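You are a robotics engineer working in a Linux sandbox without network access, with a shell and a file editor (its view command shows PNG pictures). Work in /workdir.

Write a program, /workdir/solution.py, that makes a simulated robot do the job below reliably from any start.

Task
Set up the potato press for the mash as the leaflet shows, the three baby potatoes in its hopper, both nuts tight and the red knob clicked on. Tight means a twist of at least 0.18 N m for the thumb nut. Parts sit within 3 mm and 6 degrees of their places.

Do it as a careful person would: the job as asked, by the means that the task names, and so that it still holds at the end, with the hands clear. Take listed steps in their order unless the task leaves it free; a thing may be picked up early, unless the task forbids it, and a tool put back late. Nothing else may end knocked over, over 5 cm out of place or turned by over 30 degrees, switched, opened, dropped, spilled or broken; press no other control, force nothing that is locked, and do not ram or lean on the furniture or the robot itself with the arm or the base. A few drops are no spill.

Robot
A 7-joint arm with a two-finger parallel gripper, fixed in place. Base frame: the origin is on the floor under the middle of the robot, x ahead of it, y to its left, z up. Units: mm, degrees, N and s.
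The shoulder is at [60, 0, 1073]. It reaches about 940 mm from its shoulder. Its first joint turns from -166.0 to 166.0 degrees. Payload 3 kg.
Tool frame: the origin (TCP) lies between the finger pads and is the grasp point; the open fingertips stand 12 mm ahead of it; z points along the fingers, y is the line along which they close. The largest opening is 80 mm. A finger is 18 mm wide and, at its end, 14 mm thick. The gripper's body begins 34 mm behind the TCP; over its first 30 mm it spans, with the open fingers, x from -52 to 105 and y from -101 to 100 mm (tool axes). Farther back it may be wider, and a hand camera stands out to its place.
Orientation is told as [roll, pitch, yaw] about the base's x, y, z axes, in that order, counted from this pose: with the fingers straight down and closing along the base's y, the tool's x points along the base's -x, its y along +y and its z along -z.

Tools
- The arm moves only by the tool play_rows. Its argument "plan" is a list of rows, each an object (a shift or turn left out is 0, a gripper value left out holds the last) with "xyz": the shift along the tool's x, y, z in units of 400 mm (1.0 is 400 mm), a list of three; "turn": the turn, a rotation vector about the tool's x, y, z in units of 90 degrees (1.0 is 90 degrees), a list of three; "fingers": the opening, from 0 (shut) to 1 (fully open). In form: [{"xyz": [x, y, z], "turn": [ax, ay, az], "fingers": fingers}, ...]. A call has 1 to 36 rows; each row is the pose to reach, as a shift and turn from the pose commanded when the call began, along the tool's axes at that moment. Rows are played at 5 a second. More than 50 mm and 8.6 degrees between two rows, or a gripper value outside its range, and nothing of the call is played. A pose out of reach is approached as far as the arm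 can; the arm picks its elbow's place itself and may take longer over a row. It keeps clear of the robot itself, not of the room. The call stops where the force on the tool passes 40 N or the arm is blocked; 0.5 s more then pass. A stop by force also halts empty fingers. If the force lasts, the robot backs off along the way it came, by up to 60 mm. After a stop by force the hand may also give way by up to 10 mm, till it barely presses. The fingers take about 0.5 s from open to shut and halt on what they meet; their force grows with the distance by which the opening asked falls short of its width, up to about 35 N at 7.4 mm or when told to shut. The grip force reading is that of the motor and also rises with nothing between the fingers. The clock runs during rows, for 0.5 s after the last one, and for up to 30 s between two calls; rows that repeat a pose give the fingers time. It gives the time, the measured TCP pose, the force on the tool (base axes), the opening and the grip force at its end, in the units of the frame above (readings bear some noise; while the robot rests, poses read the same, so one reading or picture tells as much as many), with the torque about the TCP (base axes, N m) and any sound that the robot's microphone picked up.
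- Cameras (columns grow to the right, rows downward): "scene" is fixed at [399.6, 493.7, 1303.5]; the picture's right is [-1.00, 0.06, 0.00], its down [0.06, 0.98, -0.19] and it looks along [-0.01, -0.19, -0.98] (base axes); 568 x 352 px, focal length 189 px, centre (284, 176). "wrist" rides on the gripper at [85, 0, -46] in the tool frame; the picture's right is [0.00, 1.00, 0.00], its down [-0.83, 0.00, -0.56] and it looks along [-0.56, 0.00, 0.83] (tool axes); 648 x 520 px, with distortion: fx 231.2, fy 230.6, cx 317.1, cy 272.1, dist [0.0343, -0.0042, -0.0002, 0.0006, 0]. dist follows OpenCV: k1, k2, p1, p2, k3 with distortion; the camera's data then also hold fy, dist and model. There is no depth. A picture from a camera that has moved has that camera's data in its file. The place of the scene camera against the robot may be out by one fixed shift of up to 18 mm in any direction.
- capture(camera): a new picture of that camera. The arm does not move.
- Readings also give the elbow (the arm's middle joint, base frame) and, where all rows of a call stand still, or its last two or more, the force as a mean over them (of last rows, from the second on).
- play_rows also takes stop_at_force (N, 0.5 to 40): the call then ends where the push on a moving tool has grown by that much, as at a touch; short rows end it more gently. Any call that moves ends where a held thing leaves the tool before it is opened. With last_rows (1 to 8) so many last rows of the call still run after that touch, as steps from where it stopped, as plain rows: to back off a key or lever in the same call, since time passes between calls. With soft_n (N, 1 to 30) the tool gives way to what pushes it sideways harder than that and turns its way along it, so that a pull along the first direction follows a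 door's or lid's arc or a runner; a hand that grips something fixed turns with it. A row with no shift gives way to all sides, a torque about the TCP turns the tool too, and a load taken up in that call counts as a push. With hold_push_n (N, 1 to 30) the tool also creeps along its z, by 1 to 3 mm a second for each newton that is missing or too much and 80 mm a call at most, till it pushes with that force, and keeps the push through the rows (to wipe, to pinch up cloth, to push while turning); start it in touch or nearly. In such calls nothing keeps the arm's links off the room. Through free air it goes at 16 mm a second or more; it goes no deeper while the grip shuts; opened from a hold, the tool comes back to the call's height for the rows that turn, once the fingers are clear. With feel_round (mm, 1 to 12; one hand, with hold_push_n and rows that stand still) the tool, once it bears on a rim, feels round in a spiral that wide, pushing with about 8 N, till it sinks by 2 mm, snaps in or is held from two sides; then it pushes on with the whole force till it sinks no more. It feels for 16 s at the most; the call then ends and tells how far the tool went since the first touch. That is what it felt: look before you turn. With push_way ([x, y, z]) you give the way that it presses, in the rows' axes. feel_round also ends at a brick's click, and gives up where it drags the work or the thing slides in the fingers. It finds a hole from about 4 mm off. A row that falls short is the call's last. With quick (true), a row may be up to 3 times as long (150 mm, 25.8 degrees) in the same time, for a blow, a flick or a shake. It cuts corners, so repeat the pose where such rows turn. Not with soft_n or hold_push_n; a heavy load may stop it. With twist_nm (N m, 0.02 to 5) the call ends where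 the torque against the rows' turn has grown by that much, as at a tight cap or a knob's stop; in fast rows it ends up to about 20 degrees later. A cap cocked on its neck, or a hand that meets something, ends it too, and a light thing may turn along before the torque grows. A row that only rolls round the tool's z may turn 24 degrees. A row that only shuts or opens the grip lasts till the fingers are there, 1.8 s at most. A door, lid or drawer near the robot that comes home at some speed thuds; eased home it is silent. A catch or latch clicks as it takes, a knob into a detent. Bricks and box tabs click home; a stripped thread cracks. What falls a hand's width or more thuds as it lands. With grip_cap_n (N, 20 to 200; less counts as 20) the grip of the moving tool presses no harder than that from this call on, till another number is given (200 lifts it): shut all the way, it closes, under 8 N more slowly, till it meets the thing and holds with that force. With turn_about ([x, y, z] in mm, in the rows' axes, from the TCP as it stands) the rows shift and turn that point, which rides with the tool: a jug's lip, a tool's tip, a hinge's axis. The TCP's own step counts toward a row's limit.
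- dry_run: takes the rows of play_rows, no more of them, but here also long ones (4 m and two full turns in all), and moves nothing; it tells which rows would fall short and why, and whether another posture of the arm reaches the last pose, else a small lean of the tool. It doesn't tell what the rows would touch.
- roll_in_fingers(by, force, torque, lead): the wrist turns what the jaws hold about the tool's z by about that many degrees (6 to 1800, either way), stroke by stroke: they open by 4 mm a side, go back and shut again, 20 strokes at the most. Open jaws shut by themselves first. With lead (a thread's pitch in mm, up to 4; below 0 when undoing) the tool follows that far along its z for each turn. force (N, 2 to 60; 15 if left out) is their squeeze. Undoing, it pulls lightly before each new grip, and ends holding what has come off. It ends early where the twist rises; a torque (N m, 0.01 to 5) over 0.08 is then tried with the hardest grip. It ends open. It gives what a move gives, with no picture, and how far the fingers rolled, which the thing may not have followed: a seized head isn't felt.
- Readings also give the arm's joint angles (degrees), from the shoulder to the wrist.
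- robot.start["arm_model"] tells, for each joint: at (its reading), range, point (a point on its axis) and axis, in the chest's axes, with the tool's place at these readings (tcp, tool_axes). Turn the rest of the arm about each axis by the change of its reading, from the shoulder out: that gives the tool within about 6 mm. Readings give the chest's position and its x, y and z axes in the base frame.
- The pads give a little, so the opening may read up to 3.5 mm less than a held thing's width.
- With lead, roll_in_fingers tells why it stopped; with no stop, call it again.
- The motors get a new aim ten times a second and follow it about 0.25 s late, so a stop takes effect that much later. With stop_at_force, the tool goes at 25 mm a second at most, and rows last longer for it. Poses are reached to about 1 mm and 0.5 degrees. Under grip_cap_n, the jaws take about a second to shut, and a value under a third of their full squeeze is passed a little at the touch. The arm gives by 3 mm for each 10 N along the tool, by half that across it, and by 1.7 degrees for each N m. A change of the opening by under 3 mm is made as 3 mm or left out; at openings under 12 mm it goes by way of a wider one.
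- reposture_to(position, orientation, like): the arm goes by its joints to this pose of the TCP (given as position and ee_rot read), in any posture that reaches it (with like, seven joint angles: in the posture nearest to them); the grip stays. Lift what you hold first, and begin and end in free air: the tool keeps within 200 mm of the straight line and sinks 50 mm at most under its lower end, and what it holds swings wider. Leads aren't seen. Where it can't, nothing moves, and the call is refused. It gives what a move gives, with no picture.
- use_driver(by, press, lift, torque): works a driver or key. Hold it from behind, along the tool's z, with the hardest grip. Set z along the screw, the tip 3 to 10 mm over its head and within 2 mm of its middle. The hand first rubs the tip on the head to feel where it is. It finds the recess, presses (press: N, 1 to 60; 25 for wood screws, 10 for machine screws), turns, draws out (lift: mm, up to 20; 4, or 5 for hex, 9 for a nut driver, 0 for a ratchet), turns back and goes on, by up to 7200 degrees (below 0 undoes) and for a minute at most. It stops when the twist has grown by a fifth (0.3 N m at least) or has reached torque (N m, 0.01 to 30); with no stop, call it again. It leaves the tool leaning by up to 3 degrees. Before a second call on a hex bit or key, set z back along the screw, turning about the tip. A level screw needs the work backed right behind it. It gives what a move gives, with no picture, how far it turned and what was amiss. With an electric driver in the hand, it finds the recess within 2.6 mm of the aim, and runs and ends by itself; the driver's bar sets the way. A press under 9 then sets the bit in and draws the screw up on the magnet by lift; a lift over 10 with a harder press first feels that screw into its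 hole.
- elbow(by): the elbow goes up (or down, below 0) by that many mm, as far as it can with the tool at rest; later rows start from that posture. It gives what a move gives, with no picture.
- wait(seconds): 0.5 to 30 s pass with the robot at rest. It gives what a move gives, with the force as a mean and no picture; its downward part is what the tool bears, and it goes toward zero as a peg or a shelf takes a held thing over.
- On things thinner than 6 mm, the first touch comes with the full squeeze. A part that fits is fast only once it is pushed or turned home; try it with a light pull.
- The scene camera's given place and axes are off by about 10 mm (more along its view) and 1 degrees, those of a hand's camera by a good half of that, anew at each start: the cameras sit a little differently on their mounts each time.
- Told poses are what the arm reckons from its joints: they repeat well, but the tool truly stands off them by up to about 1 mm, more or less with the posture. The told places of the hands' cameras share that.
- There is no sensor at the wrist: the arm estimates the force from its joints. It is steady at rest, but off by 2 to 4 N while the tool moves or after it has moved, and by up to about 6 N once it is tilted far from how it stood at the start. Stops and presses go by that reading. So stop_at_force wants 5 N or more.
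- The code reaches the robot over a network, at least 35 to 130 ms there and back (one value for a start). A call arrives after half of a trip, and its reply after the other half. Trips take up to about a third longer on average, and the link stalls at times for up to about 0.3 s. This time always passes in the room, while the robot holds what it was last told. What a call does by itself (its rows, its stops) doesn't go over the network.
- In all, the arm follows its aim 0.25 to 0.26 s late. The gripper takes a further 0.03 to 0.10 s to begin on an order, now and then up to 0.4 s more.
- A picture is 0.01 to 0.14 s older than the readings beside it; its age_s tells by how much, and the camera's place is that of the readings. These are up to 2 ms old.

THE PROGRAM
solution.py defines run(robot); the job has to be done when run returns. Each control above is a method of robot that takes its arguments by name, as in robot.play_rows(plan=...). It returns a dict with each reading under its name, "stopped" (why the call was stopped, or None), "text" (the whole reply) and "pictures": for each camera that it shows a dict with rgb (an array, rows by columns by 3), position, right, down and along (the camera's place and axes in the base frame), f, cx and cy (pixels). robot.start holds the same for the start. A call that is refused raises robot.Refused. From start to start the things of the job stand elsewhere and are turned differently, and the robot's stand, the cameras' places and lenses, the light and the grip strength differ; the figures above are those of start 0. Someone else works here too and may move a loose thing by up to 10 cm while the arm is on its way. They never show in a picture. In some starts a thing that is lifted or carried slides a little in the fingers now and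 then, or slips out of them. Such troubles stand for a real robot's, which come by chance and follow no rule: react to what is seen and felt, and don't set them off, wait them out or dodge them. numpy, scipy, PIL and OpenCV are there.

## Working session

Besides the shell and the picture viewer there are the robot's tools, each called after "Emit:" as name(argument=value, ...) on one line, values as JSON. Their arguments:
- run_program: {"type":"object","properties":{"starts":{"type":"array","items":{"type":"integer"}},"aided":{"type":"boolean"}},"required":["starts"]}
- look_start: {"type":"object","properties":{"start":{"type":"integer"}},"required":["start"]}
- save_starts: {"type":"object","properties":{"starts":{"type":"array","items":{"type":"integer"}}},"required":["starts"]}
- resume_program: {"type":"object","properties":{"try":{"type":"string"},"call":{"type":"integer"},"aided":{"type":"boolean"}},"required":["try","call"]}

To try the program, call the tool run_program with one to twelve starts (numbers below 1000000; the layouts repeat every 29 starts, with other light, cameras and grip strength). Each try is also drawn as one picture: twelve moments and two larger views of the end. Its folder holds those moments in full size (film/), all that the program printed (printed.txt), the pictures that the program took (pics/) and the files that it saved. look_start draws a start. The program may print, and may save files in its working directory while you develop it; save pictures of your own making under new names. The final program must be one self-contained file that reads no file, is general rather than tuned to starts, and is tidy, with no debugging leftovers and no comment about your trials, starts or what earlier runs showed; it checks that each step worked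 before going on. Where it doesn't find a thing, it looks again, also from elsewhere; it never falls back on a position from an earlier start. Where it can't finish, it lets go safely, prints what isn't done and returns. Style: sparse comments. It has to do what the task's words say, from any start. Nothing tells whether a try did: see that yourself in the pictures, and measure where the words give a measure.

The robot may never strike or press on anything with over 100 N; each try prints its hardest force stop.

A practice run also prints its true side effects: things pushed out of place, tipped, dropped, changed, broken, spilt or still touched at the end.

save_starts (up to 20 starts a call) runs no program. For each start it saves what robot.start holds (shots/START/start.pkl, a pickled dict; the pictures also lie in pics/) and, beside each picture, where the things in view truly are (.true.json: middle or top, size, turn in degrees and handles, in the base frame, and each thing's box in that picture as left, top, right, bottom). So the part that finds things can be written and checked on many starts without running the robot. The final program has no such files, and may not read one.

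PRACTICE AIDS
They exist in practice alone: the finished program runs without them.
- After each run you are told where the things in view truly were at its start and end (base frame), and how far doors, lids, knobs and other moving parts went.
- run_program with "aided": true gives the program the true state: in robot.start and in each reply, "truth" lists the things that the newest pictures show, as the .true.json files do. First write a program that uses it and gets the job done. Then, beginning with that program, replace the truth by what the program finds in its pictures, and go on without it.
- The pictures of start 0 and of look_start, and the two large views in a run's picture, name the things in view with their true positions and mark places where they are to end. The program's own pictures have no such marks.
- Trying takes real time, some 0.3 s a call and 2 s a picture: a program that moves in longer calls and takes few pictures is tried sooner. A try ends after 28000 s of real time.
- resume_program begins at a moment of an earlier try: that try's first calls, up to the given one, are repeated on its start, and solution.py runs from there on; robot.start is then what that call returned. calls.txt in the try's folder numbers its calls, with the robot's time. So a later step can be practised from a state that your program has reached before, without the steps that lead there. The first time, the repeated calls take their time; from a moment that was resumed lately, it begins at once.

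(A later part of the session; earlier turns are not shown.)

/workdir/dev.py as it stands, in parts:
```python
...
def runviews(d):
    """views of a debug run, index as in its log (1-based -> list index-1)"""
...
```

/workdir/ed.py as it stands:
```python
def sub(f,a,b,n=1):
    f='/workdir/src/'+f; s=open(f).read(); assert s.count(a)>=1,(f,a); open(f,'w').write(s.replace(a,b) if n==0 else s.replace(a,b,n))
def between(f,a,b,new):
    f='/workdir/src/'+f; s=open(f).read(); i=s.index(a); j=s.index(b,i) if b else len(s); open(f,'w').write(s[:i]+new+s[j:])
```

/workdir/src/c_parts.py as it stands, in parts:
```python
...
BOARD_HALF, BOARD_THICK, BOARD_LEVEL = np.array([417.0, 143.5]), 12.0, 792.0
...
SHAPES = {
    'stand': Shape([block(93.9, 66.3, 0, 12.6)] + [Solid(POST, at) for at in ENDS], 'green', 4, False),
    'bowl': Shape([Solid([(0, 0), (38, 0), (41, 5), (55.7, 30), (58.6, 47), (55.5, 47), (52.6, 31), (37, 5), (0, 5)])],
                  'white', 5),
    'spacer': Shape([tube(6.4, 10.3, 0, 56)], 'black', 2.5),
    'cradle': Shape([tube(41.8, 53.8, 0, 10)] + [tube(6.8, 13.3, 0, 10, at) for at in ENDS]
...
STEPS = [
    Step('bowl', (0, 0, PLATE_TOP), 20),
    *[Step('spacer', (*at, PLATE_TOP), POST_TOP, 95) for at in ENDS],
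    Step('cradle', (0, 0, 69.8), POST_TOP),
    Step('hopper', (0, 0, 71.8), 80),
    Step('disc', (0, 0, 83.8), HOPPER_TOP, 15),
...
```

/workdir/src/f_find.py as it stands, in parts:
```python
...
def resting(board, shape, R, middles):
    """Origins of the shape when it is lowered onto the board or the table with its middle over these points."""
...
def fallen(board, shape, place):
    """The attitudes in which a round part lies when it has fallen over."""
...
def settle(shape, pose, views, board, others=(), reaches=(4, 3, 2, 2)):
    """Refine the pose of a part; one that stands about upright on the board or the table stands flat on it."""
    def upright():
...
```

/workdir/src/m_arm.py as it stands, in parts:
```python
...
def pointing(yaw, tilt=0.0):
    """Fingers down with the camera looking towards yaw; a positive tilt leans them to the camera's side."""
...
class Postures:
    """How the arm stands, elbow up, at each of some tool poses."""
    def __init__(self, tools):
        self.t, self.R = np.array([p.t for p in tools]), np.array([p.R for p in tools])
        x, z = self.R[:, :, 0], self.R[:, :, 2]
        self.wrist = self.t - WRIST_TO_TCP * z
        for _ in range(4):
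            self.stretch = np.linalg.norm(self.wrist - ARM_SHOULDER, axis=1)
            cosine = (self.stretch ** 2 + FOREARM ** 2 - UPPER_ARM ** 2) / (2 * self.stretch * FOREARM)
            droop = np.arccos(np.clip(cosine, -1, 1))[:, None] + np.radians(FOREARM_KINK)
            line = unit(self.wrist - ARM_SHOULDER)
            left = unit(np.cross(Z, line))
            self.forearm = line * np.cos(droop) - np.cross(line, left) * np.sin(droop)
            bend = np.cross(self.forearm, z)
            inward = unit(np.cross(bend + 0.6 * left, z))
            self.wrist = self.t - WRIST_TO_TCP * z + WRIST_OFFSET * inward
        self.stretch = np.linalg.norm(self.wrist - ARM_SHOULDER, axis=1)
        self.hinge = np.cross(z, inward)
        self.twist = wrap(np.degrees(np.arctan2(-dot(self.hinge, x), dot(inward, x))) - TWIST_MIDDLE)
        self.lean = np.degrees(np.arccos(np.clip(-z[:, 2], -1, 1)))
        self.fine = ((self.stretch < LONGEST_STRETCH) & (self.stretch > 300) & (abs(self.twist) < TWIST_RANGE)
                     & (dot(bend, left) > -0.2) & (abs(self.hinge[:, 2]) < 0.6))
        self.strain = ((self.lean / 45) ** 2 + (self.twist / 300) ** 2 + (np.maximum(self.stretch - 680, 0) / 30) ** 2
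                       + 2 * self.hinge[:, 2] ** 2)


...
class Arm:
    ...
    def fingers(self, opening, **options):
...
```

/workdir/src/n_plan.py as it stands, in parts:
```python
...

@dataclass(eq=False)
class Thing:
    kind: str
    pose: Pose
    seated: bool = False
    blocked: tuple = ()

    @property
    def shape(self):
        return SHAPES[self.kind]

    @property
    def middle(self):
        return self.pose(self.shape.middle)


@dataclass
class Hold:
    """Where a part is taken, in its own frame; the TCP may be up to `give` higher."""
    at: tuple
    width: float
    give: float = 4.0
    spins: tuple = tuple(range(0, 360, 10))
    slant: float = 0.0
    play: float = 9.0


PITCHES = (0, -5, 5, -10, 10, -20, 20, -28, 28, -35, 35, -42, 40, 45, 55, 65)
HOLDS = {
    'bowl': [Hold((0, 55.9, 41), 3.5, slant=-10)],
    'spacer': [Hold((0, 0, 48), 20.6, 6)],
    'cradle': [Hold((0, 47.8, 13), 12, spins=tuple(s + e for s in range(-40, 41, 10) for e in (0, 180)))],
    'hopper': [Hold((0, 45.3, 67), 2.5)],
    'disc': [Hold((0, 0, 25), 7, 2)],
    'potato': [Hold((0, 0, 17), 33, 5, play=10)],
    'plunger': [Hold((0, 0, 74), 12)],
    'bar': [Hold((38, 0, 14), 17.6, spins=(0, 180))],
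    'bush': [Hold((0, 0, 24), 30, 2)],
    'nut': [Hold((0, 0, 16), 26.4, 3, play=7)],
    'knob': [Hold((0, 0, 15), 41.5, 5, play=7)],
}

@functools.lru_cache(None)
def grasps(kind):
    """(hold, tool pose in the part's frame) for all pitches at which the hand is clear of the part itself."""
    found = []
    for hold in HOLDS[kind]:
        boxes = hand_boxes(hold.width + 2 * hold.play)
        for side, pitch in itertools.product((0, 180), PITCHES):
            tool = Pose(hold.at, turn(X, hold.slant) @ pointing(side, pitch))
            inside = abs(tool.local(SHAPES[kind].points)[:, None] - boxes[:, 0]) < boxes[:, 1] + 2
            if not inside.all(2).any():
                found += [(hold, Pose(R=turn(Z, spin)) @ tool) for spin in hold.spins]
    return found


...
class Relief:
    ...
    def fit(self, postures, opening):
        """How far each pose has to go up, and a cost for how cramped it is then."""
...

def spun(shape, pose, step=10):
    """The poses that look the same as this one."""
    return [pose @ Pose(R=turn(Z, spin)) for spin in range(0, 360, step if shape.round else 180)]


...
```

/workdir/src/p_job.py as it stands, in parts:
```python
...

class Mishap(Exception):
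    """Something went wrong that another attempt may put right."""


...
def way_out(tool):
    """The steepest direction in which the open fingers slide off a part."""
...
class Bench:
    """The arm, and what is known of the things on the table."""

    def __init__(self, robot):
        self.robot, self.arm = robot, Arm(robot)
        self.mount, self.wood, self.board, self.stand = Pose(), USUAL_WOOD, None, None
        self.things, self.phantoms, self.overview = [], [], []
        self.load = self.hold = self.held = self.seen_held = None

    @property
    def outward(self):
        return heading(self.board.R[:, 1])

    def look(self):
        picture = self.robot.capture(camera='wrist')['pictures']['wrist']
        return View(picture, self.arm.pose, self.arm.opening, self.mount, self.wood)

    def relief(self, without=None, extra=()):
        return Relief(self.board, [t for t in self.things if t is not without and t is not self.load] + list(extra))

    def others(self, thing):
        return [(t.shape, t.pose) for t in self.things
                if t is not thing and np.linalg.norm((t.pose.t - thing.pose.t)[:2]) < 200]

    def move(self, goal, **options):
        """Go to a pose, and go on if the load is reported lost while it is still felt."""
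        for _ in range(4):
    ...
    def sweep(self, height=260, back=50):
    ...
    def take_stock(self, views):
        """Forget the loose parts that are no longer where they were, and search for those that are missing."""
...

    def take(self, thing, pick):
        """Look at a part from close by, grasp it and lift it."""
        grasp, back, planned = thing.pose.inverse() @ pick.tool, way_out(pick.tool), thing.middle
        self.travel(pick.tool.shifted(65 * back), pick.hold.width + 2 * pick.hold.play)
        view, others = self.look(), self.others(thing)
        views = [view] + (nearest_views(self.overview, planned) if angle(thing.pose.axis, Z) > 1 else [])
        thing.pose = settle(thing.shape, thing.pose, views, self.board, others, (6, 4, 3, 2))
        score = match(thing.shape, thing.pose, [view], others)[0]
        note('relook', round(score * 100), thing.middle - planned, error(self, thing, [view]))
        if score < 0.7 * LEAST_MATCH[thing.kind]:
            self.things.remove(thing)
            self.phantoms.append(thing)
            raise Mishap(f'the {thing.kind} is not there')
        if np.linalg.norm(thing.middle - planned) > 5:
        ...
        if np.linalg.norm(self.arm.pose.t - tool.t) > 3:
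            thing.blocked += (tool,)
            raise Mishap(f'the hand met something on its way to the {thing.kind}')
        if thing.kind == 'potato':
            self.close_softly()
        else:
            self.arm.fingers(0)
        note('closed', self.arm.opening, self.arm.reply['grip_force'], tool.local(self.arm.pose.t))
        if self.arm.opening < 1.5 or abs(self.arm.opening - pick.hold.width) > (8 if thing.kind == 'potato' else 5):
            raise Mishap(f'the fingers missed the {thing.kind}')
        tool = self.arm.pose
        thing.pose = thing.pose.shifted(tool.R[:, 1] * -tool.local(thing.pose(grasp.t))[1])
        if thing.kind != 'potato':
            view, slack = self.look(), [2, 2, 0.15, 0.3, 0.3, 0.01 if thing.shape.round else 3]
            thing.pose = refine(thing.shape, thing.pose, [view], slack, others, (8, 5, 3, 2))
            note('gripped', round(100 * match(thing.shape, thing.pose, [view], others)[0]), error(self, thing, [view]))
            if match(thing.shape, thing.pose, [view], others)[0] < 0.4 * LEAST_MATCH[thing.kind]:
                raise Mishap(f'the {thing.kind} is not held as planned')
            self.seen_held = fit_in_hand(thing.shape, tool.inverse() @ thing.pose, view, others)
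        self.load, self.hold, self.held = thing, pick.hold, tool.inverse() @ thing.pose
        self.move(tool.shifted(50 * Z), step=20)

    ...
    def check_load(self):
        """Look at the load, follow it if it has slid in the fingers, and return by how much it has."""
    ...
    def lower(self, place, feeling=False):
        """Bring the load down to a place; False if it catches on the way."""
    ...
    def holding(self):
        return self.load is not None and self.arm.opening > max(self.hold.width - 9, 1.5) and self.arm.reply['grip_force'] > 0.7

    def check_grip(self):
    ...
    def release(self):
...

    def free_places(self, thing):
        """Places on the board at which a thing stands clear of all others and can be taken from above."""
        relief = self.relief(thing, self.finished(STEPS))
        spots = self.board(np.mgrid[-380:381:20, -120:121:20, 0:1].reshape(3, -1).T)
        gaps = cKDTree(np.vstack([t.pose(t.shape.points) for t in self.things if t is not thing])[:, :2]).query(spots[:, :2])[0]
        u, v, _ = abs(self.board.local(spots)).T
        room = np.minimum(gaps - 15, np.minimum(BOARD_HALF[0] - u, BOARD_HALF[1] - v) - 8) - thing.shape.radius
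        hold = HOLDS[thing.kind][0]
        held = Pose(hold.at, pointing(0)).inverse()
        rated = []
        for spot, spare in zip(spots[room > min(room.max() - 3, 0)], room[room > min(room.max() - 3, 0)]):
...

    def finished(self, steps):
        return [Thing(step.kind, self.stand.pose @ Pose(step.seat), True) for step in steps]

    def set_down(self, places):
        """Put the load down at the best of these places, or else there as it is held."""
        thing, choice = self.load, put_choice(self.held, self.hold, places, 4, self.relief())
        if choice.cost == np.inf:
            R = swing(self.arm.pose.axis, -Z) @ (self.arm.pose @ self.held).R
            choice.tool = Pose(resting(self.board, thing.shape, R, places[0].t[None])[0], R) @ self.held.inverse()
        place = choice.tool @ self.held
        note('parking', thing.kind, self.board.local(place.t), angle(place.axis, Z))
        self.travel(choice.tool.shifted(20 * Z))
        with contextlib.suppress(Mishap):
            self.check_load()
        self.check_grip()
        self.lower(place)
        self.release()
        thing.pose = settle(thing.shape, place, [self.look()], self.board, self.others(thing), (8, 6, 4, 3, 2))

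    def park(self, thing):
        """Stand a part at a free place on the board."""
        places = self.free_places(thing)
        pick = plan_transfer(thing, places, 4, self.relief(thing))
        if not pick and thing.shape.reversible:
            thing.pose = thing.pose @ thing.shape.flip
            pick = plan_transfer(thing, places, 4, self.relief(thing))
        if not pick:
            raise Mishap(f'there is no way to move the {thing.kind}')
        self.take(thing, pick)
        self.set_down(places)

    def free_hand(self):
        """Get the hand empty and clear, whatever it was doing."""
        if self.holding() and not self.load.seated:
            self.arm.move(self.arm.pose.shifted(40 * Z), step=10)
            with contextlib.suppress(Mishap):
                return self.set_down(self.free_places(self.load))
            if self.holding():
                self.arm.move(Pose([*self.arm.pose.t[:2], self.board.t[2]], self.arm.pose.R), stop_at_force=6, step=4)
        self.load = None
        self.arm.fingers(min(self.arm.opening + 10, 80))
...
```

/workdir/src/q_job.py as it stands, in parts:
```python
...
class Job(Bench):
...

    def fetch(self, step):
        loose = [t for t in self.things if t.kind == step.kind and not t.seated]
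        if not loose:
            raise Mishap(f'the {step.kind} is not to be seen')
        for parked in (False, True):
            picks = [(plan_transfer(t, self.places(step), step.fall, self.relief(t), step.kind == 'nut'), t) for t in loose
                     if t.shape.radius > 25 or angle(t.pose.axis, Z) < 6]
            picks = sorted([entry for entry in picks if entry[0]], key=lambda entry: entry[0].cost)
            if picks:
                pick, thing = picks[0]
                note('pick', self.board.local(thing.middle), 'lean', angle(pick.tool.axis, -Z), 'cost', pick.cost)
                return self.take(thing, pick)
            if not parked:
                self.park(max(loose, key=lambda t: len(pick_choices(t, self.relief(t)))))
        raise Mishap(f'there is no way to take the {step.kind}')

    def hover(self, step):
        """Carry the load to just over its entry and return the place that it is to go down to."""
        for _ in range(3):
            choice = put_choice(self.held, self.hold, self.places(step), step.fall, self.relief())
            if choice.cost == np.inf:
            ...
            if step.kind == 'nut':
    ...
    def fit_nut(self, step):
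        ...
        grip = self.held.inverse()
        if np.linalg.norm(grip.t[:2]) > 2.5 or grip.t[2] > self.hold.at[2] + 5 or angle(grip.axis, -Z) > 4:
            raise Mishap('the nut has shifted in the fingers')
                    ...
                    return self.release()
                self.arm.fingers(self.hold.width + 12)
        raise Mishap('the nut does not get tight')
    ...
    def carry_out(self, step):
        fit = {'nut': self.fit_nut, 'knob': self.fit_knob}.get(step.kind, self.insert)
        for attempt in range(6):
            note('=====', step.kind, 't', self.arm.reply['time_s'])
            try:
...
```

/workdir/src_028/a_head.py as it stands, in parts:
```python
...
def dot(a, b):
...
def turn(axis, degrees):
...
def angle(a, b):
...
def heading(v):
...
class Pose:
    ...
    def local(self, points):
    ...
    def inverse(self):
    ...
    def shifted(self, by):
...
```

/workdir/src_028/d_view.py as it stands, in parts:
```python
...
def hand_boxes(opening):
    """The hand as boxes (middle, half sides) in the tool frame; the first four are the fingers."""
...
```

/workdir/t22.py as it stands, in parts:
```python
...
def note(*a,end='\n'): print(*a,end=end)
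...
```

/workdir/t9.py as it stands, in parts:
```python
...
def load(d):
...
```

```bash
cd /workdir && cp -r src src_030 && python3 - <<'E'
from ed import *
sub('n_plan.py','''    """Where a part is taken, in its own frame; the TCP may be up to `give` higher."""
    at: tuple
    width: float
    give: float = 4.0
''','''    """Where a part is taken, in its own frame: the TCP stands `above` that point, and up to `give` more."""
    at: tuple
    width: float
    above: float = 0.0
    give: float = 4.0
''')
between('n_plan.py','PITCHES = ','@functools.lru_cache(None)\ndef grasps','''PITCHES = [0] + [sign * pitch for pitch in (5, 10, 20, 28, 35, 42, 48, 55, 65, 75, 90, 105, 120, 135, 150) for sign in (-1, 1)]
HOLDS = {
    'bowl': Hold((0, 55.9, 41), 3.5, slant=-10),
    'spacer': Hold((0, 0, 48), 20.6, give=6),
    'cradle': Hold((0, 47.8, 5), 12, 8, spins=tuple(s + e for s in range(-40, 41, 10) for e in (0, 180))),
    'hopper': Hold((0, 45.3, 67), 2.5),
    'disc': Hold((0, 0, 19), 7, 6, 2),
    'potato': Hold((0, 0, 14.5), 33, 2.5, 5, play=10),
    'plunger': Hold((0, 0, 74), 12),
    'bar': Hold((38, 0, 6), 17.6, 8, spins=(0, 180)),
    'bush': Hold((0, 0, 15), 30, 9, 2),
    'nut': Hold((0, 0, 9), 26.4, 7, 3, play=7),
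    'knob': Hold((0, 0, 8), 41.5, 7, 5, play=7),
}


''')
between('n_plan.py','''    """(hold, tool pose in the part's frame)''','@functools.lru_cache(None)\ndef hand_cloud','''    """Tool poses in the part's frame, at all pitches at which the hand is clear of the part itself."""
    hold, found = HOLDS[kind], []
    boxes = hand_boxes(hold.width + 2 * hold.play)
    for side, pitch in itertools.product((0, 180), PITCHES):
        tool = Pose(hold.at, turn(X, hold.slant) @ pointing(side, pitch))
        inside = abs(tool.shifted(hold.above * Z).local(SHAPES[kind].points)[:, None] - boxes[:, 0]) < boxes[:, 1] + 2
        if not inside.all(2).any():
            found += [Pose(R=turn(Z, spin)) @ tool for spin in hold.spins]
    return found


''')
sub('n_plan.py','''    @property
    def middle(self):''','''    @property
    def hold(self):
        return HOLDS[self.kind]

    @property
    def tilt(self):
        return angle(self.pose.axis, Z)

    @property
    def middle(self):''')
between('n_plan.py','@dataclass\nclass Choice:','def spun','''@dataclass
class Choice:
    cost: float = np.inf
    tool: Pose = None


def pick_choices(thing, relief):
    """The ways to take a thing where it is, best first."""
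    hold = thing.hold
    tools = [(thing.pose @ tool).shifted(hold.above * Z) for tool in grasps(thing.kind)]
    tools = [tool for tool, fine in zip(tools, Postures(tools).fine) if fine]
    if not tools:
        return []
    postures = Postures(tools)
    rises, cramp = relief.fit(postures, hold.width + 2 * hold.play)
    cost = postures.strain + 0.05 * rises + cramp
    for blocked in thing.blocked:
        cost += 3 * (dot(postures.R[:, :, 1], blocked.R[:, 1]) ** 2 > 0.9)
    give = hold.give + 4 * (thing.tilt > 80)
    return [Choice(cost[k], tools[k].shifted(Z * rises[k])) for k in cost.argsort() if rises[k] <= give]


def put_choice(thing, held, places, fall, relief):
    """The best tool pose that brings a thing (at `held` in the tool frame) to one of the places, or up to `fall` above."""
    tools = [place @ held.inverse() for place in places]
    rises, cramp = relief.fit(Postures(tools), thing.hold.width + 8)
    tools = [tool.shifted(Z * rise) for tool, rise in zip(tools, rises)]
    postures = Postures(tools)
    cost = np.where((rises <= fall) & postures.fine, postures.strain + rises / 50 + cramp, np.inf)
    return Choice(cost.min(), tools[cost.argmin()])


def plan_transfer(thing, picks, put):
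    """The pick that is best together with what `put` makes of it."""
    best = Choice()
    for pick in picks:
        if pick.cost >= best.cost:
            break
        cost = pick.cost + put(pick.tool.inverse() @ thing.pose).cost
        if cost < best.cost:
            best = Choice(cost, pick.tool)
    return best


''')
sub('m_arm.py',"& (dot(bend, left) > -0.2) & (abs(self.hinge[:, 2]) < 0.6))","& (dot(bend, left) > -0.2) & (abs(self.hinge[:, 2]) < 0.6) & (self.lean < 68))")
# bench
sub('p_job.py',"self.load = self.hold = self.held = self.seen_held = None","self.load = self.held = self.seen_held = None")
sub('p_job.py',"def take(self, thing, pick):","def take(self, thing, tool):")
sub('p_job.py',"""        grasp, back, planned = thing.pose.inverse() @ pick.tool, way_out(pick.tool), thing.middle
        self.travel(pick.tool.shifted(65 * back), pick.hold.width + 2 * pick.hold.play)""","""        grasp, back, planned = thing.pose.inverse() @ tool, way_out(tool), thing.middle
        self.travel(tool.shifted(65 * back), thing.hold.width + 2 * thing.hold.play)""")
sub('p_job.py',"if angle(thing.pose.axis, Z) > 1 else []","if thing.tilt > 1 else []")
sub('p_job.py',"abs(self.arm.opening - pick.hold.width)","abs(self.arm.opening - thing.hold.width)")
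sub('p_job.py',"self.load, self.hold, self.held = thing, pick.hold, tool.inverse() @ thing.pose","self.load, self.held = thing, tool.inverse() @ thing.pose")
sub('p_job.py',"max(self.hold.width - 9, 1.5)","max(self.load.hold.width - 9, 1.5)")
between('p_job.py','    def free_places(self, thing):','    def free_hand','''    def finished(self, steps):
        return [Thing(step.kind, self.stand.pose @ Pose(step.seat), True) for step in steps]

    def free_places(self, thing):
        """Places on the board at which a thing stands clear of all others and can be taken from above."""
        relief, shape = self.relief(thing, self.finished(STEPS)), thing.shape
        spots = self.board(np.mgrid[-380:381:20, -120:121:20, 0:1].reshape(3, -1).T)
        gaps = cKDTree(np.vstack([t.pose(t.shape.points) for t in self.things if t is not thing])[:, :2]).query(spots[:, :2])[0]
        u, v, _ = abs(self.board.local(spots)).T
        room = np.minimum(gaps - 15, np.minimum(BOARD_HALF[0] - u, BOARD_HALF[1] - v) - 8) - shape.radius
        held = Pose(thing.hold.at + thing.hold.above * Z, pointing(0)).inverse()
        rated = []
        for k in np.flatnonzero(room > min(room.max() - 3, 0)):
            places = [Pose(spots[k], self.board.R @ turn(Z, spin)) for spin in range(0, 360, 30)]
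            way = np.linalg.norm(spots[k] - thing.pose.t)
            rated.append((put_choice(thing, held, places, thing.hold.give, relief).cost - min(room[k], 50) / 80 + way / 2000, places))
        return [place for _, places in sorted(rated, key=lambda entry: entry[0])[:6] for place in places]

    def rest_choice(self, thing, held, places, tip, relief):
        """The best way to set a thing down, tipped by so many degrees to spare the hand that much lean."""
        turns = [turn(np.cross(p.R @ held.R[2], -Z), tip) @ p.R for p in places]
        places = [Pose(resting(self.board, thing.shape, R, p.t[None])[0], R) for p, R in zip(places, turns)]
        return put_choice(thing, held, places, 4 + tip / 20, relief)

    def set_down(self, places):
        """Put the load down at one of these places, as nearly upright as the hand can."""
        thing, relief = self.load, self.relief()
        choices = (self.rest_choice(thing, self.held, places, tip, relief) for tip in TIPS)
        choice = next((choice for choice in choices if choice.cost < np.inf), None)
        if not choice:
            raise Mishap(f'there is no way to set the {thing.kind} down')
        place = choice.tool @ self.held
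        note('parking', thing.kind, self.board.local(place.t), angle(place.axis, Z), 'lean', angle(choice.tool.axis, -Z))
        self.travel(choice.tool.shifted(20 * Z))
        with contextlib.suppress(Mishap):
            self.check_load()
        self.check_grip()
        self.lower(place)
        self.release()
        if angle(place.axis, Z) > 1:
            self.take_stock(self.sweep())
        else:
            thing.pose = settle(thing.shape, place, [self.look()], self.board, self.others(thing), (8, 6, 4, 3, 2))

    def park(self, thing):
        """Move a part to a free place on the board; one that has fallen over is turned towards upright."""
        places, relief = self.free_places(thing), self.relief(thing)
        either_way = [thing.pose] + [thing.pose @ thing.shape.flip] * (thing.shape.reversible and thing.tilt > 45)
        for tip, pose in itertools.product([tip for tip in TIPS if tip <= max(thing.tilt - 20, 0)], either_way):
            thing.pose = pose
            pick = plan_transfer(thing, pick_choices(thing, relief), lambda held: self.rest_choice(thing, held, places[:24], tip, relief))
            if pick.tool:
                self.take(thing, pick.tool)
                return self.set_down(places)
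        raise Mishap(f'there is no way to move the {thing.kind}')

''')
sub('p_job.py','''class Mishap(Exception):''','''TIPS = (0, 10, 20, 35, 50, 70, 95, 105)


class Mishap(Exception):''')
between('q_job.py','    def fetch(self, step):','    def hover','''    def fetch(self, step):
        """Take the step's part in a way that lets it be fitted; where there is none, stand it somewhere better first."""
        for _ in range(4):
            loose = [t for t in self.things if t.kind == step.kind and not t.seated]
            if not loose:
                raise Mishap(f'the {step.kind} is not to be seen')
            places, best, chosen = self.places(step), Choice(), None
            for thing in [t for t in loose if t.tilt < (30 if t.shape.radius > 25 else 6)]:
                relief = self.relief(thing)
                picks = [p for p in pick_choices(thing, relief) if step.kind != 'nut' or angle(p.tool.axis, -Z) < 1]
                pick = plan_transfer(thing, picks, lambda held: put_choice(thing, held, places, step.fall, relief))
                if pick.cost < best.cost:
                    best, chosen = pick, thing
            if chosen:
                note('pick', self.board.local(chosen.middle), 'lean', angle(best.tool.axis, -Z), 'cost', best.cost)
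                return self.take(chosen, best.tool)
            self.park(max(loose, key=lambda t: len(pick_choices(t, self.relief(t)))))
        raise Mishap(f'there is no way to take the {step.kind}')

''')
sub('q_job.py',"put_choice(self.held, self.hold, self.places(step), step.fall, self.relief())","put_choice(self.load, self.held, self.places(step), step.fall, self.relief())")
sub('q_job.py',"grip.t[2] > self.hold.at[2] + 5","grip.t[2] > self.load.shape.height + 7")
sub('q_job.py',"self.arm.fingers(self.hold.width + 12)","self.arm.fingers(self.load.hold.width + 12)")
sub('q_job.py',"for attempt in range(6):\n            note('=====', step","for attempt in range(8):\n            note('=====', step")
E
grep -n "self.hold\b\|pick\.hold" src/*.py
cat > t23.py <<'E'
from dev import *
import dev
dev.note=lambda *a,**k: print('   ',*a)
class Stop(Exception): pass
class B(Job):
    def __init__(s): s.phantoms=[]; s.load=None
    def take(s,thing,tool):
        s.load,s.held=thing,tool.inverse()@thing.pose
        print('    take lean',round(angle(tool.axis,-Z)),'cam up' if tool.R[2,0]>0 else 'cam down','tcp',s.board.local(tool.t),'held',s.held(thing.shape.middle))
    def travel(s,*a): raise Stop
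V=runviews('runs/030_start96'); v=V[13]
for kind in ('spacer','bush','nut','knob','hopper','plunger','disc','bowl'):
    sh=SHAPES[kind]
    Rs=fallen(v.board,sh,np.zeros(3))
    if kind=='knob': Rs=Rs+[turn(X,180)]
    by={}
    for R in Rs: by.setdefault(round(angle(R[:,2],Z)),[]).append(R)
    for tilt,rs in by.items():
        for R in rs[::6]:
            b=B(); b.board=v.board; b.things=[t for t in V[13].things if t.kind in ('stand','potato','bar')]; b.stand=b.things[0]
            th=Thing(kind,Pose(resting(b.board,sh,R,b.board([[330,0,0]]))[0],R)); b.things.append(th)
            print(kind,tilt,'heading',round(heading(b.board.R.T@R[:,2]))); t=time.time()
            try: b.park(th)
            except Stop: pass
            except Mishap as m: print('   ',m)
            print('    %.1fs'%(time.time()-t))
E
python3 t23.py | tr '\n' ' ' | sed -e 's/  */ /g' -e 's/s \([a-z]* [0-9]* heading\)/s\n\1/g'
```

```text
spacer 90 heading -45 Traceback (most recent call last):
  File "/workdir/t23.py", line 23, in <module>
    try: b.park(th)
         ~~~~~~^^^^
  File "<string>", line 1246, in park
TypeError: can't multiply sequence by non-int of type 'numpy.bool'
```

```bash
cd /workdir && ls && wc -l src/*.py && cat src/a_head.py src/b_shapes.py src/c_parts.py
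```

```text
base.py
cal0.py
cam.py
colours.pkl
dbg.py
dev.py
e1.py
e2.py
e3.py
ed.py
kin.py
lg.sh
m1.py
m2.py
m3.py
m4.py
mk.sh
mont.py
pics
runs
shots
show.py
show.sh
solution.py
src
src_028
src_030
st0.py
st1.py
start0
t1.py
t10.py
t11.py
t12.py
t13.py
t14.py
t2.py
t20.py
t21.py
t22.py
t23.py
t3.py
t4.py
t5.py
t6.py
t7.py
t8.py
t9.py
v
x.py
x1.py
x2.py
x3.py
x4.py
   84 src/a_head.py
   99 src/b_shapes.py
   76 src/c_parts.py
  183 src/d_view.py
   36 src/e_calib.py
  137 src/f_find.py
  119 src/m_arm.py
  173 src/n_plan.py
  360 src/p_job.py
  286 src/q_job.py
 1553 total
"""Assemble the potato press: find each part with the hand camera, fit it, and check that it sits."""
import contextlib
import copy
import functools
import itertools
from dataclasses import dataclass

import cv2
import numpy as np
from scipy import ndimage
from scipy.optimize import least_squares
from scipy.spatial import ConvexHull, cKDTree
from scipy.spatial.transform import Rotation

X, Y, Z = np.eye(3)
FINGERS_DOWN = np.diag([-1.0, 1.0, -1.0])


def unit(v):
    v = np.asarray(v, float)
    return v / np.maximum(np.linalg.norm(v, axis=-1, keepdims=True), 1e-9)


def dot(a, b):
    return (a * b).sum(-1)


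def turn(axis, degrees):
    return Rotation.from_rotvec(unit(axis) * degrees, degrees=True).as_matrix()


def turn_vector(R):
    return Rotation.from_matrix(R).as_rotvec(degrees=True)


def angle(a, b):
    return np.degrees(np.arccos(np.clip(unit(a) @ unit(b), -1, 1)))


def swing(a, b):
    """The least rotation that takes direction a to direction b."""
    axis = np.cross(a, b)
    return turn(axis if np.linalg.norm(axis) > 1e-9 else X, angle(a, b))


def heading(v):
    return np.degrees(np.arctan2(v[1], v[0]))


def wrap(degrees):
    return (degrees + 180) % 360 - 180


class Pose:
    def __init__(self, t=(0, 0, 0), R=np.eye(3)):
        self.t, self.R = np.array(t, float), np.array(R, float)

    def __call__(self, points):
        return np.asarray(points, float) @ self.R.T + self.t

    def __matmul__(self, other):
        return Pose(self(other.t), self.R @ other.R)

    def local(self, points):
        return (np.asarray(points, float) - self.t) @ self.R

    def inverse(self):
        return Pose(-self.t @ self.R, self.R.T)

    def shifted(self, by):
        return Pose(self.t + by, self.R)

    def turned(self, R, about):
        return Pose(about + R @ (self.t - about), R @ self.R)

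    @property
    def axis(self):
        return self.R[:, 2]


def level(pose):
    return Pose(pose.t, swing(pose.axis, Z) @ pose.R)


# ---------------------------------------------------------------- shapes of the parts

class Solid:
    """A closed (radius, height) outline swept round z; with `box`, a block of those half sides."""

    def __init__(self, outline, at=(0, 0), box=None, oval=(1, 1)):
        self.outline, self.at, self.box, self.oval = np.array(outline, float), np.array([*at, 0.0]), box, oval
        self.low, self.high = self.outline[:, 1].min(), self.outline[:, 1].max()
        size = ((self.outline.max(0) - [0, self.low]) * 4 + 3).astype(int)
        self.section = np.zeros(size[::-1], np.uint8)
        cv2.fillPoly(self.section, [np.round((self.outline - [0, self.low]) * 4).astype(np.int32)], 1)

    def holds(self, points):
        x, y, z = np.moveaxis(points - self.at, -1, 0)
        if self.box:
            return (abs(x) < self.box[0]) & (abs(y) < self.box[1]) & (z > self.low) & (z < self.high)
        col = np.minimum(np.hypot(x / self.oval[0], y / self.oval[1]) * 4 + 0.5, self.section.shape[1] - 1).astype(int)
        row = np.clip((z - self.low) * 4 + 0.5, -1, self.section.shape[0] - 1).astype(int)
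        return (self.section[row, col] > 0) & (z > self.low)

    def mesh(self, spacing):
        """Samples of the edges (point, direction, the normals of both faces, length) and of the faces (point, normal scaled by area)."""
        if self.box:
            ring = np.array([[1, 1], [-1, 1], [-1, -1], [1, -1]]) * self.box
        else:
            count = int(np.clip(self.outline[:, 0].max() * 6.3 / spacing, 24, 72))
            a = np.arange(count) * 2 * np.pi / count
            ring = np.c_[np.cos(a), np.sin(a)] * self.oval
        grid = np.array([np.c_[ring * r, np.full(len(ring), z)] for r, z in self.outline]) + self.at
        beside, above = np.roll(grid, -1, 1), np.roll(grid, -1, 0)
        across = np.roll(above, -1, 1)
        span = np.cross(across - grid, above - beside)
        face = unit(span)
        rows = []
        for end, other in ((beside, np.roll(face, 1, 0)), (above, np.roll(face, 1, 1))):
            for p, q, a, b in zip(*(m.reshape(-1, 3) for m in (grid, end, face, other))):
                length = np.linalg.norm(q - p)
                if length > 0.05 and a.any() and b.any():
                    n = max(1, round(length / spacing))
                    rows += [np.r_[p + (q - p) * (k + 0.5) / n, unit(q - p), a, b, length / n] for k in range(n)]
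        s, t = np.random.default_rng(0).uniform(0.15, 0.85, (2, 40, *grid.shape[:2], 1))
        spots = (grid * (1 - s) + beside * s) * (1 - t) + (above * (1 - s) + across * s) * t
        return np.array(rows), np.c_[spots.reshape(-1, 3), np.tile(span.reshape(-1, 3), (40, 1))]


def tube(inner, outer, low, high, at=(0, 0)):
    return Solid([(inner, low), (outer, low), (outer, high), (inner, high)], at)


def block(half_x, half_y, low, high, at=(0, 0)):
    return Solid([(0, low), (1, low), (1, high), (0, high)], at, (half_x, half_y))


class Shape:
    """A part's solids, with its origin in the middle of its underside."""

    def __init__(self, solids, colour=None, spacing=3.0, round_=True):
        self.solids, self.colour, self.round = solids, colour, round_
        rows, faces = (np.vstack(part) for part in zip(*(s.mesh(spacing) for s in solids)))
        area = np.linalg.norm(faces[:, 3:], axis=1) * ~self.holds(faces[:, :3] + 0.9 * unit(faces[:, 3:]))
        faces = faces[np.random.default_rng(0).choice(len(faces), 400, p=area / area.sum())]
        self.skin, self.facing = faces[:, :3], unit(faces[:, 3:])
        points, a, b = rows[:, :3], rows[:, 6:9], rows[:, 9:12]
        joined = self.holds(points + 0.9 * a - 0.3 * b) | self.holds(points + 0.9 * b - 0.3 * a)
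        rows = rows[~joined]
        self.points, self.along, self.face_a, self.face_b = np.split(rows[:, :12], 4, axis=1)
        self.length = rows[:, 12]
        self.outward = unit(self.face_a + self.face_b)
        self.sharp = (self.face_a * self.face_b).sum(1) < 0.45
        self.height = self.points[:, 2].max()
        self.middle = Z * self.height / 2
        self.radius = np.hypot(*self.points[:, :2].T).max()
        self.reach = np.linalg.norm(self.points - self.middle, axis=1).max()
        grid = np.mgrid[-self.radius:self.radius:3, -self.radius:self.radius:3, 1:self.height:3].reshape(3, -1).T
        self.cloud = np.vstack([self.points, grid[self.holds(grid)]])
        self.flip = Pose(Z * self.height, turn(X, 180))
        self.reversible = cKDTree(self.points).query(self.flip(self.points))[0].max() < spacing

    def holds(self, points):
        return np.any([s.holds(points) for s in self.solids], axis=0)

    def apart(self, a, b):
        """The most by which a point of the shape is off between two poses; a round shape's spin does not count."""
        degrees = angle(a.axis, b.axis) if self.round else np.linalg.norm(turn_vector(a.R @ b.R.T))
        return np.hypot(np.linalg.norm(a(self.middle) - b(self.middle)), self.reach * np.radians(degrees))

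    def hides(self, points, eye):
        """Whether the shape stands between these points and the eye (all in its own frame)."""
        way = unit(eye - points)
        nearest = ((self.middle - points) * way).sum(1)
        miss = np.linalg.norm(points + nearest[:, None] * way - self.middle, axis=1)
        near = np.flatnonzero((miss < self.reach) & (nearest > -self.reach))
        hidden = np.zeros(len(points), bool)
        if len(near):
            steps = np.maximum(nearest[near] - self.reach, 0.8)[:, None] + np.arange(0, 2 * self.reach, 2.0)
            hidden[near] = self.holds(points[near, None] + steps[..., None] * way[near, None]).any(1)
        return hidden


# Sizes in mm. Heights on the stand count from the board.
POST_X, PLATE_TOP, HOPPER_TOP, POST_STEP, POST_TOP = 76.0, 13.8, 146.0, 157.3, 178.4
BOARD_HALF, BOARD_THICK, BOARD_LEVEL = np.array([417.0, 143.5]), 12.0, 792.0
ENDS = ((POST_X, 0), (-POST_X, 0))
POST = [(0, 12.6), (5.3, 12.6), (5.3, POST_STEP), (2.9, POST_STEP), (2.9, POST_TOP - 0.5), (2.4, POST_TOP), (0, POST_TOP)]

SHAPES = {
    'stand': Shape([block(93.9, 66.3, 0, 12.6)] + [Solid(POST, at) for at in ENDS], 'green', 4, False),
    'bowl': Shape([Solid([(0, 0), (38, 0), (41, 5), (55.7, 30), (58.6, 47), (55.5, 47), (52.6, 31), (37, 5), (0, 5)])],
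                  'white', 5),
    'spacer': Shape([tube(6.4, 10.3, 0, 56)], 'black', 2.5),
    'cradle': Shape([tube(41.8, 53.8, 0, 10)] + [tube(6.8, 13.3, 0, 10, at) for at in ENDS]
                    + [block(7, 8.5, 0, 10, (x, 0)) for x in (-59, 59)], 'green', 3, False),
    'hopper': Shape([Solid([(36, 0), (40, 0), (40, 8), (46.4, 8), (46.4, 74.2), (44.2, 74.2), (44.2, 12), (36, 12)])],
                    'dull steel', 4),
    'disc': Shape([Solid([(0, 0), (42, 0), (42, 3), (3.5, 3), (3.5, 25), (0, 25)])], 'steel', 3),
    'potato': Shape([Solid([(16 * np.sin(a), 14.5 - 14.5 * np.cos(a)) for a in np.linspace(0, np.pi, 11)], oval=(1.14, 0.97))],
                    'potato', 3, False),
    'plunger': Shape([Solid([(0, 0), (41.9, 0), (41.9, 8.4), (41, 9.2), (6, 9.2), (6, 90.4), (4.3, 92.1), (0, 92.1)])],
                     'steel', 3),
    'bar': Shape([tube(11.5, 18, 0, 11.6)] + [tube(3.3, 12, 0, 11.6, at) for at in ENDS]
                 + [block(27, 8.8, 0, 11.6, (x, 0)) for x in (-41, 41)], 'green', 3, False),
    'bush': Shape([Solid([(6.5, 0), (9.6, 0), (9.6, 10.5), (15, 10.5), (15, 19), (6.5, 19)])], 'white', 2),
    'nut': Shape([Solid([(3, 0), (7.3, 0), (7.3, 4.4), (13.2, 4.4), (13.2, 14.1), (3, 14.1)])], 'brass', 2),
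    'knob': Shape([Solid([(6, 0), (20.4, 0), (20.8, 13.3), (18.9, 19), (14.7, 23), (7, 26), (0, 26.5), (0, 14), (6, 14)])],
                  'red', 2.5),
}

# Lowest and highest tones (see `tones`), counted from those of the wooden board.
USUAL_WOOD = np.array([0.0, -0.39, 4.77])
COLOURS = {
    'white': ((-0.06, 0.17, -0.4), (0.06, 0.5, 1.2)),
    'black': ((-0.08, -0.05, -3.0), (0.1, 0.55, -0.55)),
    'steel': ((-0.05, 0.17, -0.8), (0.07, 0.47, 0.6)),
    'dull steel': ((-0.05, -0.1, -1.5), (0.08, 0.45, -0.15)),
    'potato': ((-0.24, -0.35, -1.5), (-0.09, 0.12, 0.8)),
    'brass': ((-0.65, -1.4, -2.0), (-0.17, -0.35, 0.3)),
    'red': ((0.4, -0.3, -1.6), (1.4, 0.5, 0.6)),
    'green': ((-0.85, 0.08, -2.0), (-0.25, 0.42, 0.3)),
}

# How many there are of each part, in the order of searching, and the least match that counts as seeing it.
PARTS = {'cradle': 1, 'bar': 1, 'knob': 1, 'nut': 2, 'potato': 3, 'bowl': 1, 'plunger': 1, 'disc': 1, 'hopper': 1,
         'spacer': 2, 'bush': 1}
LEAST_MATCH = {'stand': 0.3, 'cradle': 0.38, 'bar': 0.38, 'knob': 0.35, 'nut': 0.22, 'potato': 0.2, 'bowl': 0.35,
               'plunger': 0.38, 'disc': 0.33, 'hopper': 0.24, 'spacer': 0.35, 'bush': 0.36}


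@dataclass(eq=False)
class Step:
    """Where a part's underside belongs, from which height it threads in, and how far it may slide there by itself."""
    kind: str
    seat: tuple
    entry: float
    fall: float = 3.0

    @property
    def number(self):
        """How many parts of its kind are in place after this step."""
        return sum(step.kind == self.kind for step in STEPS[:STEPS.index(self) + 1])


FASTENERS, TIGHT, PITCH = ('nut', 'knob'), 0.18, 1.0
STEPS = [
    Step('bowl', (0, 0, PLATE_TOP), 20),
    *[Step('spacer', (*at, PLATE_TOP), POST_TOP, 95) for at in ENDS],
    Step('cradle', (0, 0, 69.8), POST_TOP),
    Step('hopper', (0, 0, 71.8), 80),
    Step('disc', (0, 0, 83.8), HOPPER_TOP, 15),
    *[Step('potato', (0, 0, 87), HOPPER_TOP, 62) for _ in range(3)],
    Step('plunger', (0, 0, 116.5), HOPPER_TOP),
    Step('bar', (0, 0, POST_STEP), 210),
    Step('bush', (0, 0, 158.4), 210),
    *[Step('nut', (*at, 169), POST_TOP, 12) for at in ENDS],
    Step('knob', (0, 0, 199), 210, 12),
]
```

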